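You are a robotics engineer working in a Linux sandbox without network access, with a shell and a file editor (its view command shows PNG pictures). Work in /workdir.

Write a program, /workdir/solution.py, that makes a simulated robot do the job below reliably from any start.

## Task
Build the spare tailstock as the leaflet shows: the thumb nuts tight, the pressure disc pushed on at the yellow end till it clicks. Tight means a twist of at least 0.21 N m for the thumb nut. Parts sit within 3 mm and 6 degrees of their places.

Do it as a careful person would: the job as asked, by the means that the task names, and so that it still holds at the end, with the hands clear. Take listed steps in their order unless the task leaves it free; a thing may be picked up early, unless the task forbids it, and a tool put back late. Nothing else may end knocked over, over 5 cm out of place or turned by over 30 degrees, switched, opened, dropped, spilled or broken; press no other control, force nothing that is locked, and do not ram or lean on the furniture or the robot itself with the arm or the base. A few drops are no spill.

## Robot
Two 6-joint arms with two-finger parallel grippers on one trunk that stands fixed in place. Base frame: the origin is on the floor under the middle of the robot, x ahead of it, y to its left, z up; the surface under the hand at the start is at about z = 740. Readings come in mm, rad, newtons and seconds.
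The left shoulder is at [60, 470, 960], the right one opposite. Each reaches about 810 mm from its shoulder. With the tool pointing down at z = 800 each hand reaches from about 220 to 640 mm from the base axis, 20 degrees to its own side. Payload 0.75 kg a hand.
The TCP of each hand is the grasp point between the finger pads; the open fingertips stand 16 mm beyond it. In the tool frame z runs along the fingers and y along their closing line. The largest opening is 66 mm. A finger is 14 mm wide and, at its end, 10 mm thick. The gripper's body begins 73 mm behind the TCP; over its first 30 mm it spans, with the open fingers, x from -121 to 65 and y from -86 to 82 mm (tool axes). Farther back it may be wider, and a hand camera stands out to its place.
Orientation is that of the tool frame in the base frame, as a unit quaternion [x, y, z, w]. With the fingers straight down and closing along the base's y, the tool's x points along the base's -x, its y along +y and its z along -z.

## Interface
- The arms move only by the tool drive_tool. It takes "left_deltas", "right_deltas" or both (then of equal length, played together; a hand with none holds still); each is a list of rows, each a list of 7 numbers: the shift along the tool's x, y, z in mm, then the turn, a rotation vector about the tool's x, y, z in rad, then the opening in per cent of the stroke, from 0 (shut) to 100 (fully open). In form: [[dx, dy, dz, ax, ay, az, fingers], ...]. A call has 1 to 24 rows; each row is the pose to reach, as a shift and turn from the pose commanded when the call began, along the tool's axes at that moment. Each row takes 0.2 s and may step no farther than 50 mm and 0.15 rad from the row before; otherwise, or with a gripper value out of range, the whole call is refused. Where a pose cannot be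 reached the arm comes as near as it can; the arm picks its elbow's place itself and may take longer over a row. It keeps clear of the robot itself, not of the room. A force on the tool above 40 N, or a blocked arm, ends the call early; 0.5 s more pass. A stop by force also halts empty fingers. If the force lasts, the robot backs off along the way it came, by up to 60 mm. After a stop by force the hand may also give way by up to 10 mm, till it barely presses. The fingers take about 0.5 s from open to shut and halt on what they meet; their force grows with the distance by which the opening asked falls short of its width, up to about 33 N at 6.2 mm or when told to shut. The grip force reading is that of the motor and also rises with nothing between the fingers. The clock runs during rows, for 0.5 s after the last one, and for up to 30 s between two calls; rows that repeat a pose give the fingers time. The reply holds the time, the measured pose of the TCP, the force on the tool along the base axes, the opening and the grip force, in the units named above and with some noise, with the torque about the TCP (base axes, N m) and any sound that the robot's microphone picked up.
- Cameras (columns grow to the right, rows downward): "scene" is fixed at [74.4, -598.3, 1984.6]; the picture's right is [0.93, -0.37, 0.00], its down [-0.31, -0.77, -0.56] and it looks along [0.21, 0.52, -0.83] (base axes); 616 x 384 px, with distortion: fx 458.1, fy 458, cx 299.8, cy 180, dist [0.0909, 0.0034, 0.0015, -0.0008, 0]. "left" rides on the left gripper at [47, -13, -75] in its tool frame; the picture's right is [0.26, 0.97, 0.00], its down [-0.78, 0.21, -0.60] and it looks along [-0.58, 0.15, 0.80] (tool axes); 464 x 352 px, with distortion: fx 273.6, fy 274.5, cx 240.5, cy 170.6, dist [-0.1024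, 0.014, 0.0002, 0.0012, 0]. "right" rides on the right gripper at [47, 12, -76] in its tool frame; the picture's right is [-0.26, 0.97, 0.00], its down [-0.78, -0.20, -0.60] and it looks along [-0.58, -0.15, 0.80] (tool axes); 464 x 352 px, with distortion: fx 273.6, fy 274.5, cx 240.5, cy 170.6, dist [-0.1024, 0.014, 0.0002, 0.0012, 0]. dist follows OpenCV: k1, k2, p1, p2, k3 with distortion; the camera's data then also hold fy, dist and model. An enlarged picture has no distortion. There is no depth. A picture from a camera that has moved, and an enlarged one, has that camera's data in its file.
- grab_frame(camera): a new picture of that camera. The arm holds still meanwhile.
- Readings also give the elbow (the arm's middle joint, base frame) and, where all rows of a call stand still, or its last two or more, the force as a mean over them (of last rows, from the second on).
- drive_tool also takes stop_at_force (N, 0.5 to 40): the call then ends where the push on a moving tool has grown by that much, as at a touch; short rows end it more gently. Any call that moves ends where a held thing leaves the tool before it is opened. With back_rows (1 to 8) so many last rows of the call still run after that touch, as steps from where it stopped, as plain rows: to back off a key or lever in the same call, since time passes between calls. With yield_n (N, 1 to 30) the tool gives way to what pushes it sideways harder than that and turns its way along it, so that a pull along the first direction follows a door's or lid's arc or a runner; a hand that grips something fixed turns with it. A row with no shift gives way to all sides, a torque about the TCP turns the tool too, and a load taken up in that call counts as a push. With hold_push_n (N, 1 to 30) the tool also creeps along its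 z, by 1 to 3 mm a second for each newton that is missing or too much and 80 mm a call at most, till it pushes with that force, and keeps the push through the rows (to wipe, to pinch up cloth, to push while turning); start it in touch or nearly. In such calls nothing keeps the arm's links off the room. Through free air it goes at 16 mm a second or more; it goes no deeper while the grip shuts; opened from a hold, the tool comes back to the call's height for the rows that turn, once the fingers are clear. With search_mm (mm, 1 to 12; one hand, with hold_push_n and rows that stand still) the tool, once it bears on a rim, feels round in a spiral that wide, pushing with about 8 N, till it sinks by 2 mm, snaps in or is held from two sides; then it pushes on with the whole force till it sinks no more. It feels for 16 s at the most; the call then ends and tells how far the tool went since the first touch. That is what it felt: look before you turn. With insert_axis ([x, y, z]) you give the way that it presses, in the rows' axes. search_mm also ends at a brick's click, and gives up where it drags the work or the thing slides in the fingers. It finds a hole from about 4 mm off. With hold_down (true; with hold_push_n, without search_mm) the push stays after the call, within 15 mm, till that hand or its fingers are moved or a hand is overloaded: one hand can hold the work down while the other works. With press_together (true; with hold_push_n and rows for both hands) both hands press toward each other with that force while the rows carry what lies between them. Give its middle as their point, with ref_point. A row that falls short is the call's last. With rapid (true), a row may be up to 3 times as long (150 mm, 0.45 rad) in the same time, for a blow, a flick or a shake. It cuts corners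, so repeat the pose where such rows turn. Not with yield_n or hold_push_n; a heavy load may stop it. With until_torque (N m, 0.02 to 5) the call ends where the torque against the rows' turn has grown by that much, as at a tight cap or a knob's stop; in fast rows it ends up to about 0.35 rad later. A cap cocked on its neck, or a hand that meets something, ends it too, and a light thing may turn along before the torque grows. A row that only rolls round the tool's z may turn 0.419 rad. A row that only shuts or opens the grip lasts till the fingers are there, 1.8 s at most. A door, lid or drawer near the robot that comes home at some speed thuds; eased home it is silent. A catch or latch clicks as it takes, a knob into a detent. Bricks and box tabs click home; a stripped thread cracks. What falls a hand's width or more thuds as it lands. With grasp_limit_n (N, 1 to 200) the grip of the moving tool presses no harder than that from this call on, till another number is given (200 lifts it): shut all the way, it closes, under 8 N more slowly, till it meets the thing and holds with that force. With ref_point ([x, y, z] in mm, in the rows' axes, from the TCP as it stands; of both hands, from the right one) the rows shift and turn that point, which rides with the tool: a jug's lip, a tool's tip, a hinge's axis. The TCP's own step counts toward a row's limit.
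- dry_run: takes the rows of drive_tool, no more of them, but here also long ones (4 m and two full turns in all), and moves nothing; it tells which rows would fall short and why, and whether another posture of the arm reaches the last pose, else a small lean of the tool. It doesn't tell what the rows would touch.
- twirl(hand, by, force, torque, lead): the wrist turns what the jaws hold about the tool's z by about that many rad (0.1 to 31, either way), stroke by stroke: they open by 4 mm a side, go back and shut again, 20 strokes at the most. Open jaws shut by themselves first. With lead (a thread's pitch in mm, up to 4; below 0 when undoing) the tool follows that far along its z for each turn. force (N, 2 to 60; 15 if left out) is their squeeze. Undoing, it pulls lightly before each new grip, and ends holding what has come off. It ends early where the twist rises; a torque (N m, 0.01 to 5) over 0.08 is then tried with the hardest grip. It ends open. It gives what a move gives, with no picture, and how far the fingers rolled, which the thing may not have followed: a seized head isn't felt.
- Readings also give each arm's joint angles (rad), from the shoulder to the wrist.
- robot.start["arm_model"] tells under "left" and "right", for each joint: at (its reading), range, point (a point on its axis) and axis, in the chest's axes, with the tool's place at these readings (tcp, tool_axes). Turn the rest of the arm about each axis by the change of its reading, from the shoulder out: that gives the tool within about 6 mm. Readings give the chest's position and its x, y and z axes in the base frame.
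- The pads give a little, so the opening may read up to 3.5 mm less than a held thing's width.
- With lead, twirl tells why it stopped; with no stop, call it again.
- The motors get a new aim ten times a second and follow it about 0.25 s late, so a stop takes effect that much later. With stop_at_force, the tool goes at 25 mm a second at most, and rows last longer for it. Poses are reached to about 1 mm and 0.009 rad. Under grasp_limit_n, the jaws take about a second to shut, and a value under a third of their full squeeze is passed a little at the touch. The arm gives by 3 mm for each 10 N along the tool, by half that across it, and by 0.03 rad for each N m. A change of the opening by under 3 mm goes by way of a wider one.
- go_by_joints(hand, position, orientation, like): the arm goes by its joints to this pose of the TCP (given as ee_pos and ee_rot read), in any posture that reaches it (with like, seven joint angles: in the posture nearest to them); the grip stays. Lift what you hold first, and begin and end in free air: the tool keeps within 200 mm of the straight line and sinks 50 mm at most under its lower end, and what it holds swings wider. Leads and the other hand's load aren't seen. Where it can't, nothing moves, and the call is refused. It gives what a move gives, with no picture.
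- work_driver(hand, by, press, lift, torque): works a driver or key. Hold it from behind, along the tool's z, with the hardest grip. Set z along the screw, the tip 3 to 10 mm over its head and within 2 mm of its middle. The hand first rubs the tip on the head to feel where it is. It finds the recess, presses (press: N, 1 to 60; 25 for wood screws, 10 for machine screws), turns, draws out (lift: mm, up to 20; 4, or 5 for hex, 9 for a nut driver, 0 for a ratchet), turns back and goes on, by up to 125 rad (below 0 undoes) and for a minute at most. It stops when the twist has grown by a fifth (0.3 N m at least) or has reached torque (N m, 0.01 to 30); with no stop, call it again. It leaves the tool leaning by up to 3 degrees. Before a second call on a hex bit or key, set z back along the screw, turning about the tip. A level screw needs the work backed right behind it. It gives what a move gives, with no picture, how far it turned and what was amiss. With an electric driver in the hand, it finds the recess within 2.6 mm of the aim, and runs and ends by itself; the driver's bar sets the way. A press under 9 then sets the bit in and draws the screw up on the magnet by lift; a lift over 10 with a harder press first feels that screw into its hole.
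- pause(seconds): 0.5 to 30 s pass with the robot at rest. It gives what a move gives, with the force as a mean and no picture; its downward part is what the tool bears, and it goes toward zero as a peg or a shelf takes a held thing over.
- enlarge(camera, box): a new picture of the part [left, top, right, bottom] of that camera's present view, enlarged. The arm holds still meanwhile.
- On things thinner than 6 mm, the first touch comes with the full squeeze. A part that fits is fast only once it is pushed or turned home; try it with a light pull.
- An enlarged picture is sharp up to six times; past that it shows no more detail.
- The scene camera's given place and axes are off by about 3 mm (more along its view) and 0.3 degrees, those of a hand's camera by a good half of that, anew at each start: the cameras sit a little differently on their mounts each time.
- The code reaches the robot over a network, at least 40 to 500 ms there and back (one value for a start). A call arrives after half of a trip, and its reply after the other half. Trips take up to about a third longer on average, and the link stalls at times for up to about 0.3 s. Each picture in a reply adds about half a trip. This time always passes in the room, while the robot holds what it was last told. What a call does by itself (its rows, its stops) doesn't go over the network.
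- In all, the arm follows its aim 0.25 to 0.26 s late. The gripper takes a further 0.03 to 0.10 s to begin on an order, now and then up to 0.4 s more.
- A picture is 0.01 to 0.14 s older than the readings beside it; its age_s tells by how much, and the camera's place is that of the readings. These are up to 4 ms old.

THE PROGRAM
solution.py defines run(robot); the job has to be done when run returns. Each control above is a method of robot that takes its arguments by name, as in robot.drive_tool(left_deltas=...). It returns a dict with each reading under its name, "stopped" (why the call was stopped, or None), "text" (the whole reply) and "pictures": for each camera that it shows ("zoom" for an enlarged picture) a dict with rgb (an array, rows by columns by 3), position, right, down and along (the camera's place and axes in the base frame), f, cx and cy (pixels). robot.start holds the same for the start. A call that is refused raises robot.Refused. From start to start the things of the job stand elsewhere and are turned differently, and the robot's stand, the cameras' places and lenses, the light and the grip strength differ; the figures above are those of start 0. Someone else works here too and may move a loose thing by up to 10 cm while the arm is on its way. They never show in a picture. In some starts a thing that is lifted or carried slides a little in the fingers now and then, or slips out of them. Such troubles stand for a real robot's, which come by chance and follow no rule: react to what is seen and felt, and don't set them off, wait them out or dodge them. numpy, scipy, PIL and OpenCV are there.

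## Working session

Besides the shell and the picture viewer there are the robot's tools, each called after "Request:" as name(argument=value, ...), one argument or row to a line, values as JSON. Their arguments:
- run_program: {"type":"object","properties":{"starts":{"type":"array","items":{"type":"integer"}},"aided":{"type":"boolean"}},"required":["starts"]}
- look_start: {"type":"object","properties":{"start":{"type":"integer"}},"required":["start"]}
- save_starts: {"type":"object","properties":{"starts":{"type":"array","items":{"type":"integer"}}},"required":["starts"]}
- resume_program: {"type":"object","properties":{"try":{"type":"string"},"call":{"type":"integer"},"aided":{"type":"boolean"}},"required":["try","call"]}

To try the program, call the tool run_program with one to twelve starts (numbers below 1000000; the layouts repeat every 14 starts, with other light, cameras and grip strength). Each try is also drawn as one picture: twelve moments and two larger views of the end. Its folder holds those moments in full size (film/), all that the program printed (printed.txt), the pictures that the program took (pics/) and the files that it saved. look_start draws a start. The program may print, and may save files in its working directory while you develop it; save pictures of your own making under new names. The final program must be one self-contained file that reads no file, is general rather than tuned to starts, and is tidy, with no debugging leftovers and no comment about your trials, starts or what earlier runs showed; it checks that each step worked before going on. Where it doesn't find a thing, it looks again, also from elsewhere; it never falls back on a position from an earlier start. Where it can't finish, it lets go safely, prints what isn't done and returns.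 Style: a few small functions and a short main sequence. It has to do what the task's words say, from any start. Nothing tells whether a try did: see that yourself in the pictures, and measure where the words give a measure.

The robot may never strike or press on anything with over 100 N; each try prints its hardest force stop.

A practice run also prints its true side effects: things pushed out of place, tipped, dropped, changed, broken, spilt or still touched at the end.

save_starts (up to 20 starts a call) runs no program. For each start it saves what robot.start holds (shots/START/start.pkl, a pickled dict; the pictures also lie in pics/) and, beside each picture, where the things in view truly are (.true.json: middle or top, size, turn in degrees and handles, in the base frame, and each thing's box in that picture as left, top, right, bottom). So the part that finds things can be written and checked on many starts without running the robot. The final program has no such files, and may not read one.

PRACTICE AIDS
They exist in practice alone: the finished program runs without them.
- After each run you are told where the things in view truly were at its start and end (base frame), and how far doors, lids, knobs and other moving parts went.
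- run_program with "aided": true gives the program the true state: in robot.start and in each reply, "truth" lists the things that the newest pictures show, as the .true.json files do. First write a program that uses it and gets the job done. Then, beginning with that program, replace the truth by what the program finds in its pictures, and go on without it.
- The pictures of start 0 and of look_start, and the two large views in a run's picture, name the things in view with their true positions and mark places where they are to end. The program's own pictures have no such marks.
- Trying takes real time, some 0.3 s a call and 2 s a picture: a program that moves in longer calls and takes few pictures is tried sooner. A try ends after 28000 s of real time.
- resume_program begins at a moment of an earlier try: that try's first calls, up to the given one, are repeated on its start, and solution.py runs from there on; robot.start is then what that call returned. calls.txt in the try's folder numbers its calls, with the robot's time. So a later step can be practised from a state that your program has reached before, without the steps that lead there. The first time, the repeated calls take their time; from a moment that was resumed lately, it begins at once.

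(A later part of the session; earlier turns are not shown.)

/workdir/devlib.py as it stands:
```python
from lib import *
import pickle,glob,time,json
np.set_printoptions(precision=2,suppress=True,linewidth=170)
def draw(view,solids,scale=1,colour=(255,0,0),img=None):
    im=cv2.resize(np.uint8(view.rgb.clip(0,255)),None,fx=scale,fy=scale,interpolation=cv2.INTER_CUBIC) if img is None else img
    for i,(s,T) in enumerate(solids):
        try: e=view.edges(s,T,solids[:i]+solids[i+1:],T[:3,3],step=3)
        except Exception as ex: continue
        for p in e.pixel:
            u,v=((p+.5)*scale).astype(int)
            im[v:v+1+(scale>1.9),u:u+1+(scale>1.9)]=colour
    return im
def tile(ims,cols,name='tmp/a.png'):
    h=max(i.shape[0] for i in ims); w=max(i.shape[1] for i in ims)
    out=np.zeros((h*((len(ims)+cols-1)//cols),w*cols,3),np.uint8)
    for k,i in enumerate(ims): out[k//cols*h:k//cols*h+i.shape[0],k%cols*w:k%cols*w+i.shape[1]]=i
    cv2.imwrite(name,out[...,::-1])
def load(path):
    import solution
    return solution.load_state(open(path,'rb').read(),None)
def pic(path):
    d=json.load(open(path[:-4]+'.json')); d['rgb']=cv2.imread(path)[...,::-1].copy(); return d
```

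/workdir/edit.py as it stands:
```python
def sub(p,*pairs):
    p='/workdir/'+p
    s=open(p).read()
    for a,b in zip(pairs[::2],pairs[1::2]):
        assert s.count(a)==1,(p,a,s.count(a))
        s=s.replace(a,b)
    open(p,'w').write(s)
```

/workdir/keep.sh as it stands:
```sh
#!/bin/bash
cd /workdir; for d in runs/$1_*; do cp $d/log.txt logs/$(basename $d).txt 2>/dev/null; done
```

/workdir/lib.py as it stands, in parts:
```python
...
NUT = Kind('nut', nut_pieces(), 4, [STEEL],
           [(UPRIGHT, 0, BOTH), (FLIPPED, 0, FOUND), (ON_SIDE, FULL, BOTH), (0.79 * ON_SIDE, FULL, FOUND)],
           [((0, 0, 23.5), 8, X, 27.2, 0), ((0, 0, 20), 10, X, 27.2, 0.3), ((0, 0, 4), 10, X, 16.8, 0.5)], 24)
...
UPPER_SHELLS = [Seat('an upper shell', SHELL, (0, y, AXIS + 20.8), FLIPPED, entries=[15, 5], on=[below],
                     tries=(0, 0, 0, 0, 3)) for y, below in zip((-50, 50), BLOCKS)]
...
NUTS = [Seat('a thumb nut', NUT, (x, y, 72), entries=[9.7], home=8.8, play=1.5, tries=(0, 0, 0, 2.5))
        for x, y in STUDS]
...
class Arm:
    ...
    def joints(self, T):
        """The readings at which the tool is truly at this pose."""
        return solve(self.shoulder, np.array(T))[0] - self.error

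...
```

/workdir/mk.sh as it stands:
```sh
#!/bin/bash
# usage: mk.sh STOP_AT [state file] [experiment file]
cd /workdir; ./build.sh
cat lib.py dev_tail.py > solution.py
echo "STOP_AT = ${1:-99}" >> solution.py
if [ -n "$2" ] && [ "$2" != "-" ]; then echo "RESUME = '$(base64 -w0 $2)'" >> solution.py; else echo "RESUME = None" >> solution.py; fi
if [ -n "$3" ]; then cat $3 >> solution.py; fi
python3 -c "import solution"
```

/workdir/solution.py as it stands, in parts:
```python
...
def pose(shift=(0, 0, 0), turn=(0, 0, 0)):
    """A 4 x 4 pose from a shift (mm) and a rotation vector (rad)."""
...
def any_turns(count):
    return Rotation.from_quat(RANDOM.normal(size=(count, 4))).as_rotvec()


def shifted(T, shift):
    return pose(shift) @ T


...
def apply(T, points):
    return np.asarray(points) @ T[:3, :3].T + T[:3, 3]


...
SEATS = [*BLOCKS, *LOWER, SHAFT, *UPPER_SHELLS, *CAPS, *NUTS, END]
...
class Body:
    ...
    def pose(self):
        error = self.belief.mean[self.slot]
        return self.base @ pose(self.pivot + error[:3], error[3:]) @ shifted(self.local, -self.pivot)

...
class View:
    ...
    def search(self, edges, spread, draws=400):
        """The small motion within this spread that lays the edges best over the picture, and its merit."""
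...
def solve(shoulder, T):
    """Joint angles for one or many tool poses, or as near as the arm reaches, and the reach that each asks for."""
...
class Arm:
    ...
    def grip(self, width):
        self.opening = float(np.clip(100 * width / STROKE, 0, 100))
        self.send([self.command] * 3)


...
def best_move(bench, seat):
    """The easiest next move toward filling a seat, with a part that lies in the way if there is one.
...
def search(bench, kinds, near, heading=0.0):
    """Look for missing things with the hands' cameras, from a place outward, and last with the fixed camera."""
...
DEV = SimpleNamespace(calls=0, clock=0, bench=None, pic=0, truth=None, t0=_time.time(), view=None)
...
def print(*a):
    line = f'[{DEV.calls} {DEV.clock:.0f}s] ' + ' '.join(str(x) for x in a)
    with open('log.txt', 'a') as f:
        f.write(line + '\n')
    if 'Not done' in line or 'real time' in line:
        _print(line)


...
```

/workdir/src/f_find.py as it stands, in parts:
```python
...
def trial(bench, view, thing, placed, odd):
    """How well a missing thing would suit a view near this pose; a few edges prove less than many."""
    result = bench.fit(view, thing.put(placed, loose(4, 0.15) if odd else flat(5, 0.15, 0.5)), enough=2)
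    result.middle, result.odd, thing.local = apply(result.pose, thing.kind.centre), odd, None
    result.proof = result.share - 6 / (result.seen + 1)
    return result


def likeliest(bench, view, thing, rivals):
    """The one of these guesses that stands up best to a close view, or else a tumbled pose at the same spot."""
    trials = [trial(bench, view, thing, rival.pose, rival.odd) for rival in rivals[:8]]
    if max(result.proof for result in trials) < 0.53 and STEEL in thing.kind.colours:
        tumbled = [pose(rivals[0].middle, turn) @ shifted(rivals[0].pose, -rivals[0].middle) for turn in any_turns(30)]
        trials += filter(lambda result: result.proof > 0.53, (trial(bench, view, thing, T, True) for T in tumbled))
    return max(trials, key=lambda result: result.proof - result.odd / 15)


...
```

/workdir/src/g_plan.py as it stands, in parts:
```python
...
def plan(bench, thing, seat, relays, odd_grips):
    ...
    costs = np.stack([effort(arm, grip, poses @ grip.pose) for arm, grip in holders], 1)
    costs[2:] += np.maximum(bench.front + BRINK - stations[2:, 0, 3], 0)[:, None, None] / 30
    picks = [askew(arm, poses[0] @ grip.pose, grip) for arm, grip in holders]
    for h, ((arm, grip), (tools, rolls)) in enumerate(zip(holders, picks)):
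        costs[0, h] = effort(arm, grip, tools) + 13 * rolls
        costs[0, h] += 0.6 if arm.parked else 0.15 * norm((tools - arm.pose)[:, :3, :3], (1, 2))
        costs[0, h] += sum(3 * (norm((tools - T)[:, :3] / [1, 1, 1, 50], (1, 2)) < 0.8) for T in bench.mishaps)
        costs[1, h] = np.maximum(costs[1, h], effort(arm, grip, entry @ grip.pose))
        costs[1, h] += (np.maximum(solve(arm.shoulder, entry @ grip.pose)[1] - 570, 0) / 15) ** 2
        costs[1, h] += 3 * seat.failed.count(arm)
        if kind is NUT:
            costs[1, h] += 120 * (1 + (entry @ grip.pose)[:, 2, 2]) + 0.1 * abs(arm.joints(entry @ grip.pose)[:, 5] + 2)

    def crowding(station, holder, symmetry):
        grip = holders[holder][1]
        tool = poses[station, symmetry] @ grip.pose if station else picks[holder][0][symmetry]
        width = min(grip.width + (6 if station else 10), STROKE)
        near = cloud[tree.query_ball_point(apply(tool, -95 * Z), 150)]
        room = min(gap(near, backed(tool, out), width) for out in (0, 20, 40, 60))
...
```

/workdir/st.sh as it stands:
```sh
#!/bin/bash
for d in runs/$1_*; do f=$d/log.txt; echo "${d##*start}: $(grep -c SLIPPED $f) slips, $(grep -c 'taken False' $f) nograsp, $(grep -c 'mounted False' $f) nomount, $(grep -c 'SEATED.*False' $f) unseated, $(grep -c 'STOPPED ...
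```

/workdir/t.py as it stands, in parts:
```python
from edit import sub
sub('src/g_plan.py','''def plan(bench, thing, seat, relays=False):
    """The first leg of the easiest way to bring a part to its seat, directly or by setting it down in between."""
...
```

```bash
cd /workdir && cat > tmp/ed.py <<'EOF'
from edit import sub
sub('src/f_find.py', '''        tumbled = [pose(rivals[0].middle, turn) @ shifted(rivals[0].pose, -rivals[0].middle) for turn in any_turns(30)]
        trials += filter(lambda result: result.proof > 0.53, (trial(bench, view, thing, T, True) for T in tumbled))
''', '''        middle, centred = rivals[0].middle, shifted(rivals[0].pose, -rivals[0].middle)
        trials += [trial(bench, view, thing, pose(middle, turn) @ centred, True) for turn in any_turns(30)]
''')
EOF
PYTHONPATH=/workdir python3 tmp/ed.py; ./mk.sh; cat > t49.py <<'EOF'
import sys,re
from devlib import *
import solution as S
S.print=lambda *a:None
for run in sys.argv[2:]:
    for l in open(f'logs/{run}.txt'):
        m=re.search(r'^\[(\d+) .*===== (\d+) ',l)
        if m and m.group(2) in sys.argv[1].split(','):
            b=load(f'runs/{run}/c{int(m.group(1)):04d}.state'); S.DEV.bench=b; seat=S.SEATS[int(m.group(2))]
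            res=[]
            for failed in (0,1):
                seat.failed=[mv.arm]*failed if failed else []
                mv=S.best_move(b,seat); T=b.plate.pose@seat.pose@mv.end@mv.pick
                res.append('%s legs %d cost %.1f hold %s'%(mv.arm.side,mv.legs,mv.cost,apply(mv.grip.pose,mv.grip.pad).round(1))+(' lean %.0f R %.0f'%(np.degrees(np.arccos(-T[2,2])),S.solve(mv.arm.shoulder,T)[1]) if mv.legs==1 else ''))
            print(run,m.group(2),' | '.join(res))
EOF
export OMP_NUM_THREADS=1 OPENBLAS_NUM_THREADS=1; (python3 t49.py 5,6 035_start403 035_start316 035_start331 035_start321 035_start333 > tmp/t.txt 2>&1 & python3 t49.py 2,5,6 035_start400 035_start401 035_start402 035_start405; wait; cat tmp/t.txt)
```

```text
035_start400 2 left legs 1 cost 2.0 hold [ 0.   0.  10.5] lean 0 R 498 | left legs 1 cost 5.0 hold [ 0.   0.  10.5] lean 0 R 498
035_start400 5 right legs 1 cost 5.2 hold [0.  0.  5.5] lean 30 R 568 | right legs 2 cost 6.6 hold [ 0.   0.  10.5]
035_start400 6 right legs 2 cost 6.7 hold [ 0.   0.  10.5] | right legs 2 cost 6.7 hold [ 0.   0.  10.5]
035_start401 2 left legs 2 cost 5.4 hold [ 0.   0.  10.5] | left legs 2 cost 5.4 hold [ 0.   0.  10.5]
035_start401 5 right legs 1 cost 3.4 hold [0.  0.  5.5] lean 0 R 568 | right legs 1 cost 6.4 hold [0.  0.  5.5] lean 0 R 568
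035_start401 6 right legs 1 cost 4.5 hold [0.  0.  5.5] lean 25 R 574 | right legs 2 cost 6.3 hold [0. 0. 7.]
035_start402 2 left legs 1 cost 2.9 hold [ 0.   0.  10.5] lean 25 R 570 | left legs 2 cost 5.2 hold [ 0.   0.  10.5]
035_start402 5 right legs 1 cost 3.1 hold [0.  0.  5.5] lean 0 R 536 | right legs 1 cost 6.1 hold [0.  0.  5.5] lean 0 R 536
035_start402 6 right legs 1 cost 3.7 hold [0.  0.  5.5] lean 20 R 558 | right legs 2 cost 5.7 hold [0. 0. 7.]
035_start405 2 left legs 1 cost 2.3 hold [ 0.   0.  10.5] lean 10 R 556 | left legs 1 cost 5.3 hold [ 0.   0.  10.5] lean 10 R 556
035_start405 5 right legs 1 cost 3.3 hold [0.  0.  5.5] lean 5 R 559 | right legs 1 cost 6.3 hold [0.  0.  5.5] lean 5 R 559
035_start405 6 right legs 1 cost 4.7 hold [0.  0.  5.5] lean 30 R 569 | right legs 2 cost 5.9 hold [0. 0. 7.]
035_start403 5 right legs 1 cost 4.9 hold [0.  0.  5.5] lean 25 R 575 | right legs 2 cost 6.7 hold [ 0.   0.  10.5]
035_start316 5 right legs 1 cost 5.0 hold [0.  0.  5.5] lean 30 R 571 | right legs 2 cost 5.5 hold [0. 0. 7.]
035_start316 6 right legs 2 cost 5.5 hold [0. 0. 7.] | right legs 2 cost 5.5 hold [0. 0. 7.]
035_start331 5 right legs 1 cost 3.3 hold [0.  0.  5.5] lean 0 R 567 | right legs 1 cost 6.3 hold [0.  0.  5.5] lean 0 R 567
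035_start331 6 right legs 1 cost 4.7 hold [0.  0.  5.5] lean 25 R 575 | right legs 2 cost 6.5 hold [0. 0. 7.]
035_start321 5 right legs 1 cost 3.4 hold [0.  0.  5.5] lean 5 R 559 | right legs 2 cost 6.2 hold [0. 0. 7.]
035_start321 6 right legs 1 cost 4.7 hold [0.  0.  5.5] lean 30 R 569 | right legs 2 cost 5.2 hold [0. 0. 7.]
035_start333 5 right legs 1 cost 5.2 hold [0.  0.  5.5] lean 25 R 576 | right legs 2 cost 6.7 hold [ 0.   0.  10.5]
035_start333 6 right legs 2 cost 6.3 hold [0. 0. 7.] | right legs 2 cost 6.3 hold [0. 0. 7.]
```

```bash
cd /workdir && cat > tmp/ed.py <<'EOF'
from edit import sub
sub('src/g_plan.py', '''        costs[1, h] += (np.maximum(solve(arm.shoulder, entry @ grip.pose)[1] - 570, 0) / 15) ** 2
        costs[1, h] += 3 * seat.failed.count(arm)
''', '''        stretch = solve(arm.shoulder, entry @ grip.pose)[1] - (548 if seat in UPPER_SHELLS else 570)
        costs[1, h] += (np.maximum(stretch, 0) / 15) ** 2 + 3 * seat.failed.count(arm)
''')
EOF
PYTHONPATH=/workdir python3 tmp/ed.py; ./mk.sh; export OMP_NUM_THREADS=1 OPENBLAS_NUM_THREADS=1; (python3 t49.py 5,6 035_start403 035_start316 035_start331 > tmp/t.txt 2>&1 & python3 t49.py 5,6 035_start401 035_start402 035_start405; wait; cat tmp/t.txt); rm -rf tmp/src_037; cp -r src tmp/src_037; df -h /workdir | tail -1
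```

```text
035_start401 5 right legs 1 cost 3.5 hold [0.  0.  5.5] lean 10 R 541 | right legs 1 cost 6.5 hold [0.  0.  5.5] lean 10 R 541
035_start401 6 right legs 1 cost 5.7 hold [0.  0.  5.5] lean 30 R 561 | right legs 2 cost 6.5 hold [0. 0. 7.]
035_start402 5 right legs 1 cost 3.1 hold [0.  0.  5.5] lean 0 R 536 | right legs 1 cost 6.1 hold [0.  0.  5.5] lean 0 R 536
035_start402 6 right legs 1 cost 4.1 hold [0.  0.  5.5] lean 25 R 544 | right legs 2 cost 5.7 hold [0. 0. 7.]
035_start405 5 right legs 1 cost 3.5 hold [0.  0.  5.5] lean 10 R 544 | right legs 1 cost 6.5 hold [0.  0.  5.5] lean 10 R 544
035_start405 6 right legs 2 cost 5.9 hold [0. 0. 7.] | right legs 2 cost 5.9 hold [0. 0. 7.]
035_start403 5 right legs 1 cost 6.1 hold [0.  0.  5.5] lean 30 R 562 | right legs 2 cost 6.7 hold [ 0.   0.  10.5]
035_start316 5 right legs 2 cost 5.5 hold [0. 0. 7.] | right legs 2 cost 5.5 hold [0. 0. 7.]
035_start316 6 right legs 2 cost 5.5 hold [0. 0. 7.] | right legs 2 cost 5.5 hold [0. 0. 7.]
035_start331 5 right legs 1 cost 3.4 hold [0.  0.  5.5] lean 10 R 540 | right legs 1 cost 6.4 hold [0.  0.  5.5] lean 10 R 540
035_start331 6 right legs 1 cost 5.9 hold [0.  0.  5.5] lean 30 R 562 | right legs 2 cost 6.8 hold [0. 0. 7.]
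/dev/vda        252G   12G   71G  14% /
```

```bash
cd /workdir && cat > tmp/ed.py <<'EOF'
from edit import sub
sub('src/g_plan.py', '''        stretch = solve(arm.shoulder, entry @ grip.pose)[1] - (548 if seat in UPPER_SHELLS else 570)
        costs[1, h] += (np.maximum(stretch, 0) / 15) ** 2 + 3 * seat.failed.count(arm)
        if kind is NUT:
            costs[1, h] += 120 * (1 + (entry @ grip.pose)[:, 2, 2]) + 0.1 * abs(arm.joints(entry @ grip.pose)[:, 5] + 2)
''', '''        (q, reach), lean = solve(arm.shoulder, entry @ grip.pose), 1 + (entry @ grip.pose)[:, 2, 2]
        costs[1, h] += (np.maximum(reach - 570, 0) / 15) ** 2 + 3 * seat.failed.count(arm)
        if seat in UPPER_SHELLS:
            costs[1, h] += 15 * lean + np.maximum(reach - 545, 0) / 30
        if seat in NUTS:
            costs[1, h] += 120 * lean + 0.1 * abs(q[:, 5] + 2)
''')
EOF
PYTHONPATH=/workdir python3 tmp/ed.py; ./mk.sh; export OMP_NUM_THREADS=1 OPENBLAS_NUM_THREADS=1; (python3 t49.py 5,9 035_start331 > tmp/t.txt 2>&1 & python3 t49.py 5,6 035_start401; wait; cat tmp/t.txt); rm -rf tmp/src_037; cp -r src tmp/src_037
```

```text
035_start401 5 right legs 1 cost 3.7 hold [0.  0.  5.5] lean 10 R 541 | right legs 1 cost 6.7 hold [0.  0.  5.5] lean 10 R 541
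035_start401 6 right legs 2 cost 6.8 hold [0. 0. 7.] | right legs 2 cost 6.8 hold [0. 0. 7.]
035_start331 5 right legs 1 cost 3.7 hold [0.  0.  5.5] lean 10 R 540 | right legs 1 cost 6.7 hold [0.  0.  5.5] lean 10 R 540
035_start331 9 right legs 2 cost 8.0 hold [ 0.   0.  23.5] | right legs 2 cost 8.0 hold [ 0.   0.  23.5]
```

Request:
run_program(
  starts=[403,401,320,407,408,409,410,411,412,413,414,415],
)

```text
start 403: the program ran to its end; ended at 2693 s after 943 calls; force stops 0; side effects: none; picture: runs/037_start403/film.png
truly, at the start (base frame, mm): 
truly, at the end (base frame, mm): bearing half middle [440.0, 50.0, 782.0], turned -90.0 degrees; bearing half middle [441.0, 148.0, 803.0], turned 90.0 degrees; bearing block middle [440.0, 50.0, 777.0], turned -90.0 degrees; bearing cap middle [440.0, 51.0, 817.0], turned 90.0 degrees; bearing half middle [440.0, 149.0, 782.0], turned 90.0 degrees; bearing half middle [440.0, 50.0, 803.0], turned -90.0 degrees; bearing block middle [441.0, 149.0, 777.0], turned -90.0 degrees; bearing cap middle [417.0, -89.0, 759.0], turned 150.0 degrees; steel spindle middle [440.0, 83.0, 793.0], turned 180.0 degrees; thumb nut middle [467.0, -106.0, 753.0], turned 39.0 degrees; thumb nut middle [399.0, -220.0, 753.0], turned -120.0 degrees; thumb nut middle [298.0, -146.0, 762.0], turned 158.0 degrees; thumb nut middle [344.0, -189.0, 762.0], turned 21.0 degrees; pressure disc middle [586.0, 30.0, 777.0], turned 174.0 degrees
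[939 2684s] Stopped: it does not go into its place. Not done: a cap, a thumb nut, a thumb nut, a thumb nut, a thumb nut, the pressure disc
[942 2692s] real time 3470

start 401: the program ran to its end; ended at 1762 s after 839 calls; force stops 0; side effects: none; picture: runs/037_start401/film.png
truly, at the start (base frame, mm): 
truly, at the end (base frame, mm): bearing half middle [440.0, 50.0, 782.0], turned -90.0 degrees; bearing half middle [439.0, -51.0, 803.0], turned 90.0 degrees; bearing block middle [440.0, -50.0, 777.0], turned -90.0 degrees; bearing cap middle [441.0, 50.0, 817.0], turned 90.0 degrees; bearing half middle [440.0, -50.0, 782.0], turned 90.0 degrees; bearing half middle [441.0, 50.0, 803.0], turned -90.0 degrees; bearing block middle [441.0, 49.0, 777.0], turned 90.0 degrees; bearing cap middle [439.0, -51.0, 817.0], turned -90.0 degrees; steel spindle middle [440.0, -15.0, 792.0], turned 0.0 degrees; thumb nut middle [395.0, -50.0, 825.0], turned 17.0 degrees; thumb nut middle [485.0, 50.0, 825.0], turned 143.0 degrees; thumb nut middle [485.0, -50.0, 825.0], turned -21.0 degrees; thumb nut middle [395.0, 50.0, 825.0], turned 29.0 degrees; pressure disc middle [440.0, -109.0, 792.0], turned 180.0 degrees
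[838 1762s] real time 2535

start 320: the program ran to its end; ended at 3074 s after 1165 calls; force stops 0; side effects: none; picture: runs/037_start320/film.png
truly, at the start (base frame, mm): 
truly, at the end (base frame, mm): bearing half middle [442.0, 200.0, 782.0], turned 90.0 degrees; bearing half middle [441.0, 99.0, 803.0], turned 89.0 degrees; bearing block middle [441.0, 99.0, 777.0], turned -90.0 degrees; bearing cap middle [441.0, 99.0, 817.0], turned 90.0 degrees; bearing half middle [441.0, 99.0, 782.0], turned -90.0 degrees; bearing half middle [441.0, 200.0, 803.0], turned 90.0 degrees; bearing block middle [441.0, 199.0, 777.0], turned 90.0 degrees; bearing cap middle [441.0, 199.0, 817.0], turned 90.0 degrees; steel spindle middle [441.0, 135.0, 792.0], turned 180.0 degrees; thumb nut middle [395.0, 100.0, 825.0], turned -138.0 degrees; thumb nut middle [485.0, 200.0, 825.0], turned -55.0 degrees; thumb nut middle [485.0, 100.0, 825.0], turned -171.0 degrees; thumb nut middle [395.0, 200.0, 825.0], turned 66.0 degrees; pressure disc middle [441.0, 41.0, 792.0], turned 180.0 degrees
[1164 3074s] real time 4414

start 407: the program ran to its end; ended at 2017 s after 889 calls; force stops 0; side effects: none; picture: runs/037_start407/film.png
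truly, at the start (base frame, mm): 
truly, at the end (base frame, mm): bearing half middle [440.0, 150.0, 782.0], turned 91.0 degrees; bearing half middle [440.0, 150.0, 803.0], turned 90.0 degrees; bearing block middle [440.0, 149.0, 777.0], turned -90.0 degrees; bearing cap middle [441.0, 49.0, 817.0], turned 90.0 degrees; bearing half middle [441.0, 49.0, 782.0], turned -89.0 degrees; bearing half middle [441.0, 49.0, 803.0], turned 90.0 degrees; bearing block middle [441.0, 49.0, 777.0], turned 90.0 degrees; bearing cap middle [441.0, 149.0, 817.0], turned -90.0 degrees; steel spindle middle [441.0, 85.0, 792.0], turned -179.0 degrees; thumb nut middle [485.0, 50.0, 825.0], turned -35.0 degrees; thumb nut middle [485.0, 150.0, 825.0], turned -172.0 degrees; thumb nut middle [395.0, 50.0, 825.0], turned 122.0 degrees; thumb nut middle [395.0, 150.0, 825.0], turned -139.0 degrees; pressure disc middle [442.0, -9.0, 792.0], turned -179.0 degrees
[888 2017s] real time 3075

start 408: the program ran to its end; ended at 2016 s after 834 calls; force stops 0; side effects: none; picture: runs/037_start408/film.png
truly, at the start (base frame, mm): 
truly, at the end (base frame, mm): bearing half middle [440.0, 51.0, 782.0], turned 90.0 degrees; bearing half middle [439.0, -50.0, 803.0], turned 89.0 degrees; bearing block middle [440.0, 51.0, 777.0], turned 90.0 degrees; bearing cap middle [439.0, -50.0, 817.0], turned 89.0 degrees; bearing half middle [440.0, -50.0, 782.0], turned 90.0 degrees; bearing half middle [440.0, 51.0, 803.0], turned 90.0 degrees; bearing block middle [440.0, -49.0, 777.0], turned 90.0 degrees; bearing cap middle [441.0, 51.0, 817.0], turned -90.0 degrees; steel spindle middle [440.0, -13.0, 793.0], turned 180.0 degrees; thumb nut middle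 [485.0, 50.0, 825.0], turned -135.0 degrees; thumb nut middle [485.0, -50.0, 829.0], turned 57.0 degrees; thumb nut middle [395.0, 50.0, 825.0], turned 62.0 degrees; thumb nut middle [395.0, -50.0, 825.0], turned 86.0 degrees; pressure disc middle [440.0, -107.0, 793.0], turned 180.0 degrees
[833 2015s] real time 3138

start 409: the program ran to its end; ended at 1940 s after 883 calls; force stops 0; side effects: none; picture: runs/037_start409/film.png
truly, at the start (base frame, mm): bearing half middle [520.0, 502.0, 750.0], turned -89.0 degrees; bearing half middle [432.0, -196.0, 750.0], turned -113.0 degrees; bearing block middle [341.0, 340.0, 761.0], turned 132.0 degrees; bearing cap middle [540.0, -205.0, 759.0], turned -150.0 degrees; bearing half middle [452.0, 393.0, 750.0], turned -50.0 degrees; bearing half middle [629.0, -196.0, 750.0], turned -85.0 degrees; bearing block middle [415.0, 509.0, 761.0], turned 168.0 degrees; bearing cap middle [550.0, -45.0, 759.0], turned 66.0 degrees; steel spindle middle [601.0, 240.0, 773.0], turned 176.0 degrees; thumb nut middle [428.0, -101.0, 753.0], turned 127.0 degrees; thumb nut middle [324.0, -181.0, 762.0], turned -85.0 degrees; thumb nut middle [320.0, -239.0, 762.0], turned -15.0 degrees; thumb nut middle [362.0, -326.0, 753.0], turned 148.0 degrees; pressure disc middle [589.0, 79.0, 777.0], turned 178.0 degrees; nut board middle [333.0, -180.0, 748.0], turned -91.0 degrees; spindle rest middle [596.0, 196.0, 755.0], turned -94.0 degrees
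truly, at the end (base frame, mm): bearing half middle [440.0, 100.0, 782.0], turned 90.0 degrees; bearing half middle [440.0, 100.0, 803.0], turned 90.0 degrees; bearing block middle [440.0, 199.0, 777.0], turned 90.0 degrees; bearing cap middle [441.0, 99.0, 817.0], turned -90.0 degrees; bearing half middle [440.0, 200.0, 782.0], turned 90.0 degrees; bearing half middle [440.0, 200.0, 803.0], turned -90.0 degrees; bearing block middle [440.0, 100.0, 777.0], turned -90.0 degrees; bearing cap middle [441.0, 199.0, 817.0], turned 90.0 degrees; steel spindle middle [440.0, 135.0, 792.0], turned 180.0 degrees; thumb nut middle [395.0, 100.0, 825.0], turned 130.0 degrees; thumb nut middle [485.0, 200.0, 825.0], turned -159.0 degrees; thumb nut middle [485.0, 100.0, 825.0], turned -104.0 degrees; thumb nut middle [395.0, 200.0, 825.0], turned 57.0 degrees; pressure disc middle [439.0, 41.0, 792.0], turned 180.0 degrees
[882 1939s] real time 3100

start 410: the program ran to its end; ended at 6712 s after 1894 calls; force stops 0; side effects: none; picture: runs/037_start410/film.png
truly, at the start (base frame, mm): 
truly, at the end (base frame, mm): bearing half middle [441.0, 148.0, 782.0], turned -90.0 degrees; bearing half middle [441.0, 249.0, 803.0], turned -90.0 degrees; bearing block middle [440.0, 149.0, 777.0], turned -90.0 degrees; bearing cap middle [441.0, 149.0, 817.0], turned 90.0 degrees; bearing half middle [441.0, 249.0, 782.0], turned 90.0 degrees; bearing half middle [441.0, 149.0, 803.0], turned 90.0 degrees; bearing block middle [441.0, 249.0, 777.0], turned -90.0 degrees; bearing cap middle [441.0, 249.0, 817.0], turned 90.0 degrees; steel spindle middle [441.0, 182.0, 792.0], turned 180.0 degrees; thumb nut middle [395.0, 250.0, 825.0], turned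 80.0 degrees; thumb nut middle [485.0, 250.0, 825.0], turned -43.0 degrees; thumb nut middle [485.0, 150.0, 825.0], turned 84.0 degrees; pressure disc middle [601.0, 138.0, 777.0], turned -165.0 degrees
[1891 6696s] Stopped: found no part for it that can be picked up. Not done: a thumb nut, the pressure disc
[1893 6711s] real time 10391

start 411: the program ran to its end; ended at 1757 s after 846 calls; force stops 0; side effects: none; picture: runs/037_start411/film.png
truly, at the start (base frame, mm): bearing half middle [453.0, 308.0, 750.0], turned 15.0 degrees; bearing half middle [385.0, -151.0, 750.0], turned -101.0 degrees; bearing block middle [318.0, 424.0, 761.0], turned -158.0 degrees; bearing cap middle [391.0, -44.0, 759.0], turned -94.0 degrees; bearing half middle [251.0, 309.0, 750.0], turned 31.0 degrees; bearing half middle [448.0, -236.0, 750.0], turned -108.0 degrees; bearing block middle [496.0, 509.0, 761.0], turned -6.0 degrees; bearing cap middle [495.0, -100.0, 759.0], turned -173.0 degrees; steel spindle middle [541.0, 203.0, 773.0], turned -174.0 degrees; thumb nut middle [256.0, 40.0, 753.0], turned -90.0 degrees; thumb nut middle [285.0, -105.0, 762.0], turned -90.0 degrees; thumb nut middle [347.0, -205.0, 753.0], turned -179.0 degrees; thumb nut middle [351.0, -302.0, 753.0], turned -126.0 degrees; pressure disc middle [559.0, 43.0, 777.0], turned -171.0 degrees; nut board middle [285.0, -130.0, 748.0], turned -90.0 degrees; spindle rest middle [545.0, 160.0, 755.0], turned -84.0 degrees
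truly, at the end (base frame, mm): bearing half middle [390.0, 99.0, 782.0], turned 90.0 degrees; bearing half middle [391.0, 200.0, 803.0], turned 90.0 degrees; bearing block middle [391.0, 199.0, 777.0], turned -90.0 degrees; bearing cap middle [391.0, 99.0, 817.0], turned 90.0 degrees; bearing half middle [391.0, 199.0, 782.0], turned 90.0 degrees; bearing half middle [390.0, 99.0, 803.0], turned -90.0 degrees; bearing block middle [390.0, 99.0, 777.0], turned 90.0 degrees; bearing cap middle [391.0, 199.0, 817.0], turned 90.0 degrees; steel spindle middle [390.0, 135.0, 792.0], turned 180.0 degrees; thumb nut middle [435.0, 200.0, 825.0], turned -38.0 degrees; thumb nut middle [345.0, 200.0, 825.0], turned -2.0 degrees; thumb nut middle [345.0, 100.0, 825.0], turned 96.0 degrees; thumb nut middle [435.0, 100.0, 825.0], turned 25.0 degrees; pressure disc middle [390.0, 41.0, 792.0], turned 180.0 degrees
[845 1756s] real time 2492

start 412: the program ran to its end; ended at 1802 s after 813 calls; force stops 0; side effects: none; picture: runs/037_start412/film.png
truly, at the start (base frame, mm): 
truly, at the end (base frame, mm): bearing half middle [390.0, 99.0, 782.0], turned 90.0 degrees; bearing half middle [390.0, 99.0, 803.0], turned -90.0 degrees; bearing block middle [390.0, 200.0, 777.0], turned 90.0 degrees; bearing cap middle [390.0, 200.0, 817.0], turned -90.0 degrees; bearing half middle [390.0, 200.0, 782.0], turned -90.0 degrees; bearing half middle [390.0, 200.0, 803.0], turned -90.0 degrees; bearing block middle [390.0, 100.0, 777.0], turned 90.0 degrees; bearing cap middle [391.0, 99.0, 817.0], turned -90.0 degrees; steel spindle middle [390.0, 135.0, 792.0], turned 180.0 degrees; thumb nut middle [435.0, 100.0, 825.0], turned -167.0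 degrees; thumb nut middle [345.0, 100.0, 825.0], turned 135.0 degrees; thumb nut middle [435.0, 200.0, 825.0], turned 81.0 degrees; thumb nut middle [345.0, 200.0, 825.0], turned -35.0 degrees; pressure disc middle [389.0, 42.0, 792.0], turned 180.0 degrees
[812 1802s] real time 2747

start 413: the program ran to its end; ended at 1811 s after 803 calls; force stops 1, the hardest at 40 N; side effects: none; picture: runs/037_start413/film.png
truly, at the start (base frame, mm): bearing half middle [559.0, 399.0, 750.0], turned 127.0 degrees; bearing half middle [427.0, -152.0, 750.0], turned -82.0 degrees; bearing block middle [322.0, 499.0, 761.0], turned -158.0 degrees; bearing cap middle [631.0, -231.0, 759.0], turned 17.0 degrees; bearing half middle [459.0, 497.0, 750.0], turned 0.0 degrees; bearing half middle [497.0, -119.0, 750.0], turned -109.0 degrees; bearing block middle [306.0, 275.0, 761.0], turned -36.0 degrees; bearing cap middle [514.0, 30.0, 759.0], turned -79.0 degrees; steel spindle middle [623.0, 234.0, 773.0], turned 179.0 degrees; thumb nut middle [411.0, 4.0, 753.0], turned -173.0 degrees; thumb nut middle [289.0, -59.0, 753.0], turned -113.0 degrees; thumb nut middle [490.0, -55.0, 753.0], turned 101.0 degrees; thumb nut middle [421.0, -218.0, 753.0], turned -135.0 degrees; pressure disc middle [621.0, 73.0, 777.0], turned -178.0 degrees; nut board middle [335.0, -80.0, 748.0], turned -90.0 degrees; spindle rest middle [621.0, 190.0, 755.0], turned -91.0 degrees
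truly, at the end (base frame, mm): bearing half middle [442.0, 250.0, 782.0], turned -90.0 degrees; bearing half middle [441.0, 150.0, 803.0], turned -90.0 degrees; bearing block middle [441.0, 150.0, 777.0], turned -90.0 degrees; bearing cap middle [441.0, 250.0, 817.0], turned -90.0 degrees; bearing half middle [441.0, 150.0, 782.0], turned 90.0 degrees; bearing half middle [441.0, 250.0, 803.0], turned -90.0 degrees; bearing block middle [441.0, 251.0, 777.0], turned 90.0 degrees; bearing cap middle [440.0, 150.0, 817.0], turned 90.0 degrees; steel spindle middle [441.0, 185.0, 792.0], turned 180.0 degrees; thumb nut middle [395.0, 250.0, 825.0], turned -42.0 degrees; thumb nut middle [485.0, 250.0, 825.0], turned -94.0 degrees; thumb nut middle [395.0, 150.0, 825.0], turned 127.0 degrees; thumb nut middle [485.0, 150.0, 825.0], turned 0.0 degrees; pressure disc middle [440.0, 92.0, 792.0], turned 180.0 degrees
[802 1810s] real time 2431

start 414: the program ran to its end; ended at 1541 s after 815 calls; force stops 0; side effects: none; picture: runs/037_start414/film.png
truly, at the start (base frame, mm): 
truly, at the end (base frame, mm): bearing half middle [390.0, 99.0, 782.0], turned -90.0 degrees; bearing half middle [390.0, 200.0, 803.0], turned 90.0 degrees; bearing block middle [390.0, 199.0, 777.0], turned 90.0 degrees; bearing cap middle [391.0, 99.0, 817.0], turned -90.0 degrees; bearing half middle [390.0, 200.0, 782.0], turned 90.0 degrees; bearing half middle [390.0, 99.0, 803.0], turned -90.0 degrees; bearing block middle [390.0, 100.0, 777.0], turned 90.0 degrees; bearing cap middle [390.0, 199.0, 817.0], turned -90.0 degrees; steel spindle middle [390.0, 135.0, 792.0], turned 180.0 degrees; thumb nut middle [435.0, 200.0, 825.0], turned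 -53.0 degrees; thumb nut middle [435.0, 100.0, 825.0], turned 90.0 degrees; thumb nut middle [345.0, 200.0, 825.0], turned -45.0 degrees; thumb nut middle [345.0, 100.0, 825.0], turned 53.0 degrees; pressure disc middle [389.0, 41.0, 792.0], turned 180.0 degrees
[814 1541s] real time 2359

start 415: the program ran to its end; ended at 2015 s after 888 calls; force stops 0; side effects: none; picture: runs/037_start415/film.png
truly, at the start (base frame, mm): 
truly, at the end (base frame, mm): bearing half middle [441.0, -50.0, 782.0], turned -90.0 degrees; bearing half middle [441.0, -50.0, 803.0], turned 90.0 degrees; bearing block middle [440.0, -50.0, 777.0], turned -90.0 degrees; bearing cap middle [440.0, 49.0, 817.0], turned 90.0 degrees; bearing half middle [440.0, 50.0, 782.0], turned -90.0 degrees; bearing half middle [440.0, 50.0, 803.0], turned 90.0 degrees; bearing block middle [440.0, 49.0, 777.0], turned 90.0 degrees; bearing cap middle [441.0, -50.0, 817.0], turned -90.0 degrees; steel spindle middle [440.0, -15.0, 792.0], turned -180.0 degrees; thumb nut middle [395.0, -50.0, 825.0], turned -154.0 degrees; thumb nut middle [485.0, -50.0, 825.0], turned 15.0 degrees; thumb nut middle [395.0, 50.0, 825.0], turned -164.0 degrees; thumb nut middle [485.0, 50.0, 825.0], turned -30.0 degrees; pressure disc middle [441.0, -109.0, 792.0], turned -180.0 degrees
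[887 2014s] real time 3083
```

```bash
cd /workdir; ./keep.sh 037; ./st.sh 037; echo; awk '/===== 8/{f=1} f' logs/037_start403.txt | grep -v "  fit \|TEXT" | head -50 | cut -c1-170 | sed 's/dq \[.*\] mq/mq/; s/shift \[[^]]*\]//'
```

```text
320: 2 slips, 1 nograsp, 0 nomount, 0 unseated, 0 force, 8 searches, 0 thuds, 1 nudges
401: 0 slips, 0 nograsp, 0 nomount, 0 unseated, 0 force, 0 searches, 0 thuds, 0 nudges
403: 0 slips, 0 nograsp, 0 nomount, 0 unseated, 0 force, 0 searches, 0 thuds, 0 nudges
407: 3 slips, 0 nograsp, 0 nomount, 0 unseated, 0 force, 3 searches, 0 thuds, 0 nudges
408: 3 slips, 0 nograsp, 0 nomount, 0 unseated, 0 force, 4 searches, 0 thuds, 0 nudges
409: 0 slips, 0 nograsp, 0 nomount, 0 unseated, 0 force, 0 searches, 0 thuds, 0 nudges
410: 2 slips, 0 nograsp, 0 nomount, 0 unseated, 0 force, 37 searches, 1 thuds, 0 nudges
411: 0 slips, 1 nograsp, 0 nomount, 0 unseated, 0 force, 1 searches, 0 thuds, 0 nudges
412: 0 slips, 0 nograsp, 0 nomount, 0 unseated, 0 force, 1 searches, 0 thuds, 0 nudges
413: 1 slips, 0 nograsp, 0 nomount, 0 unseated, 1 force, 1 searches, 0 thuds, 0 nudges
414: 0 slips, 0 nograsp, 0 nomount, 0 unseated, 0 force, 2 searches, 0 thuds, 0 nudges
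415: 1 slips, 0 nograsp, 0 nomount, 0 unseated, 0 force, 2 searches, 0 thuds, 0 nudges

[589 1644s] ===== 8 a cap real 2283 errors [ 0.2 -0.4  0.3 -0.1  2.   0.2] [ 0.4 -0.4  0.1  0.5  0.8 -1.4]
[591 1659s]       move r 18 by [ -53.3 -189.1  -42.5] miss [2.2 0.3 2.7] mq [-2 -3 -5 -2  2 -3]  F [5.6, 7.4, 0.0
[592 1659s] inspect cap right [382. -72. 754.] -> [(array([382. , -71.7, 754. ]), -0.0)]
[592 1659s] take cap right at [382. -72. 754.] tool z [ 0.  0. -1.] cost 10.1 legs 2 w 13.7 relay [411. -96. 749.]
[593 1670s]       move r 3 by [ 10.   21.8 -36.9] miss [ 0.  -2.7 -1.2] mq [-2 -2  8 -5 -3  1]  F [-5.1, -5.0, -2.1] R 
[595 1672s]       move r 2 by [-0.   2.5 -8.3] miss [ 1.5 -0.4 -0.8] mq [-2  5 -6 -3  4 -2]  F [-3.2, -3.7, -1.2] R 472
[596 1674s]       move r 3 by [ -1.5   0.4 -13.2] miss [-0.2 -0.1 -0. ] mq [ 1  2 -4 -3  6  1]  F [-1.1, -2.1, -2.5] R 
[597 1676s]   taken True width 13.8 of 13.7
[598 1678s]       move r 4 by [ 0.1  0.  30. ] miss [-0.1 -0.4 -0.4] mq [ 0  0  1 -1  0  0]  F [5.7, 6.5, -2.4] R 474
[599 1682s]       move r 10 by [ 28.6 -23.8 -16.3] miss [ 0.8 -0.5  1.7] mq [-1 -5  1 -3  0  1]  F [-6.3, -3.2, -
[601 1684s]       move r 3 by [ -1.2   0.7 -13.7] miss [ 1.2 -0.6 -1. ] mq [-1  1 -2 -5 -4  5]  F [1.3, -0.1, -2.3] R 5
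[602 1686s]       move r 4 by [-1.2  0.6 -9. ] miss [2.2 2.  4.5] mq [ 1 -9 -3  1 -2  6]  F [-14.4, -7.0, 1.0] R 536
[604 1691s]       move r 4 by [ 28.4 -16.3  30.8] miss [-0.2  1.1 -0.3] mq [ 4  1 -4 -5 -1  2]  F [0.1, -0.2, -0.
[606 1698s]       move r 24 by [-233.9 -585.1  117.9] miss [1.6 1.2 1.1] mq [ 6 -4  0  1  2  7]  F [2.2, -1
[608 1706s]       move l 30 by [ 104.5 -724.8 -101.8] miss [ 0.6  0.6 -1.7] mq [ 1  4 -3 -4  2  4]  F [0.0,
[609 1706s] inspect cap left [403. -88. 763.] -> [(array([418. , -98.1, 758.7]), 1.0)]
[611 1718s]       move l 30 by [-103.6  726.3  103.5] miss [ 2.1 -0.9 -1. ] mq [-7  2  2  0 -7 -6]  F [6.0, 4.1, 
[613 1726s]       move r 27 by [204.7 611.  -88.9] miss [-1.9 -2.4  0.3] mq [ 0 -7 11 -4  0  5]  F [0.2, -1.1, -0
[614 1726s] inspect cap right [418. -98. 759.] -> [(array([418.1, -98.2, 758.7]), 1.0)]
[614 1726s] take cap right at [418. -98. 759.] tool z [ 0.09  0.15 -0.98] cost 8.8 legs 2 w 28 relay [411. -96. 749.]
[615 1733s]       move r 3 by [ 16.2  25.8 -34.7] miss [-0.2 -0.3 -0.6] mq [ 2  2 -2 -6  3  9]  F [-6.4, -6.8, -1
[617 1735s]       move r 2 by [ 0.7  1.6 -8.7] miss [-0.7  1.4  0.4] mq [ 3  0 -1  2 -1 -5]  F [-2.5, -2.2, -1.0] R 480
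[618 1737s]       move r 3 by [  1.3  -0.4 -14.3] miss [ 1.5 -0.8 -1.4] mq [-2  4 -2 -4 -2  1]  F [-6.3, -6.1, -1.7] R 
[619 1739s]   taken True width 27.6 of 28
[620 1741s]       move r 4 by [ 0.  0. 30.] miss [ 1.9  0.6 -1.5] mq [  0   8 -10  -6   2   4]  F [3.8, 3.0, -2.8] R 48
[621 1744s]       move r 12 by [-29.1  12.7  -7.7] miss [2.4 1.1 1. ] mq [ -5   2 -11  10   1 -12]  F [-0.9
[623 1747s]       move r 3 by [ -2.2  -1.7 -13.8] miss [-1.5  0.2 -0.9] mq [  0   0  -1  12  -1 -12]  F [-2.6, -5.0, -2
[624 1749s]       move r 4 by [ 1.5 -0.2 -9.1] miss [1.1 1.9 3. ] mq [ 0 -3 -6 -1  3 -4]  F [3.7, 9.6, 0.7] R 467
[626 1752s]       move r 4 by [-27.9  12.   33.2] miss [-2.  -0.7 -2.3] mq [3 3 3 2 0 4]  F [0.6, 2.3, -1.7] R 466
[628 1762s]       move r 34 by [-167.3 -663.2  114. ] miss [-0.1 -0.1  0.2] mq [-1 -3  2  1 -4  1]  F [1.6,
[630 1770s]       move l 30 by [  99.7 -725.8 -101. ] miss [3.4 0.9 2.9] mq [ 6 -4 -2 -3  1  5]  F [1.9, -2
[631 1770s] inspect cap left [401. -88. 763.] -> [(array([413.2, -95.6, 758.7]), 1.0)]
[633 1783s]       move l 30 by [-105.   726.1   98.6] miss [-0.6  1.6 -2.1] mq [ 5  5  3  1 -9  3]  F [2.3, 1.2, 
[635 1790s]       move r 28 by [201.3 615.  -88.1] miss [ 0.  -1.3 -2.9] mq [-1  6  0 -3  1 -1]  F [-2.1, -2.1, -
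[636 1790s] inspect cap right [413. -96. 759.] -> [(array([413.3, -95.9, 758.7]), 1.0)]
[636 1790s] take cap right at [413. -96. 759.] tool z [ 0.09  0.15 -0.98] cost 6.7 legs 2 w 28 relay [411. -86. 749.]
[637 1797s]       move r 3 by [ 14.   24.3 -31.3] miss [ 0.1  0.6 -0.6] mq [ 1  5 -9 -3  9  6]  F [-1.9, -0.9, -1
[639 1800s]       move r 2 by [ 0.7  1.1 -8.7] miss [0.4 0.2 1.3] mq [ 0 -2  0 -2  1  3]  F [-1.9, -1.5, -1.8] R 479
[640 1801s]       move r 3 by [  0.2   0.8 -15.3] miss [-0.1 -0.3 -1.6] mq [ 1  4 -1 -3  0  4]  F [3.5, 2.5, -2.2] R 47
[641 1803s]   taken True width 27.9 of 28
[642 1805s]       move r 4 by [ 0.   0.  30.1] miss [-0.5 -0.5  3.2] mq [  0 -10   6   0  -1  -3]  F [-6.0, -5.4, -2.3]
[643 1809s]       move r 12 by [-21.7  21.2 -12.3] miss [ 3.9 -0.6 -0.6] mq [-8  5 -9  0 -1  3]  F [2.7, 7.
[645 1811s]       move r 3 by [ -3.5   0.5 -12.2] miss [-0.1 -2.7 -0.9] mq [-2 -1  4  3  3 -2]  F [-2.5, -6.0, -2.3] R 
[646 1813s]       move r 4 by [ 0.1  2.7 -9.1] miss [0.4 1.2 3.1] mq [ 2 -3 -5  0  8  2]  F [0.2, -1.4, 0.5] R 476
[648 1817s]       move r 4 by [-28.   12.   33.1] miss [-2.4  0.7 -2.1] mq [ 4  5 -5  9  5 -5]  F [1.8, 5.4, -3.2] R 47
[650 1827s]       move r 34 by [-164.5 -674.6  114.8] miss [ 0.5 -1.1 -0.2] mq [ -2   3  -3   3  -2 -10]  F
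[652 1834s]       move l 30 by [ 101.8 -719.2  -99.8] miss [ 0.7 -0.5 -0.2] mq [ -1   2   0  18  -1 -20]  F
[653 1834s] inspect cap left [401. -79. 763.] -> [(array([412. , -86.3, 758.7]), 1.0)]
[655 1847s]       move l 30 by [-101.4  717.9  102.7] miss [-0.7 -2.3  0.6] mq [-4 -7  6  0  2 -3]  F [-3.0
[657 1855s]       move r 28 by [199.6 625.3 -87.6] miss [ 1.5 -2.3 -1.2] mq [-5  1  3  0 -2 -1]  F [6.8, 6.1, -0.
```

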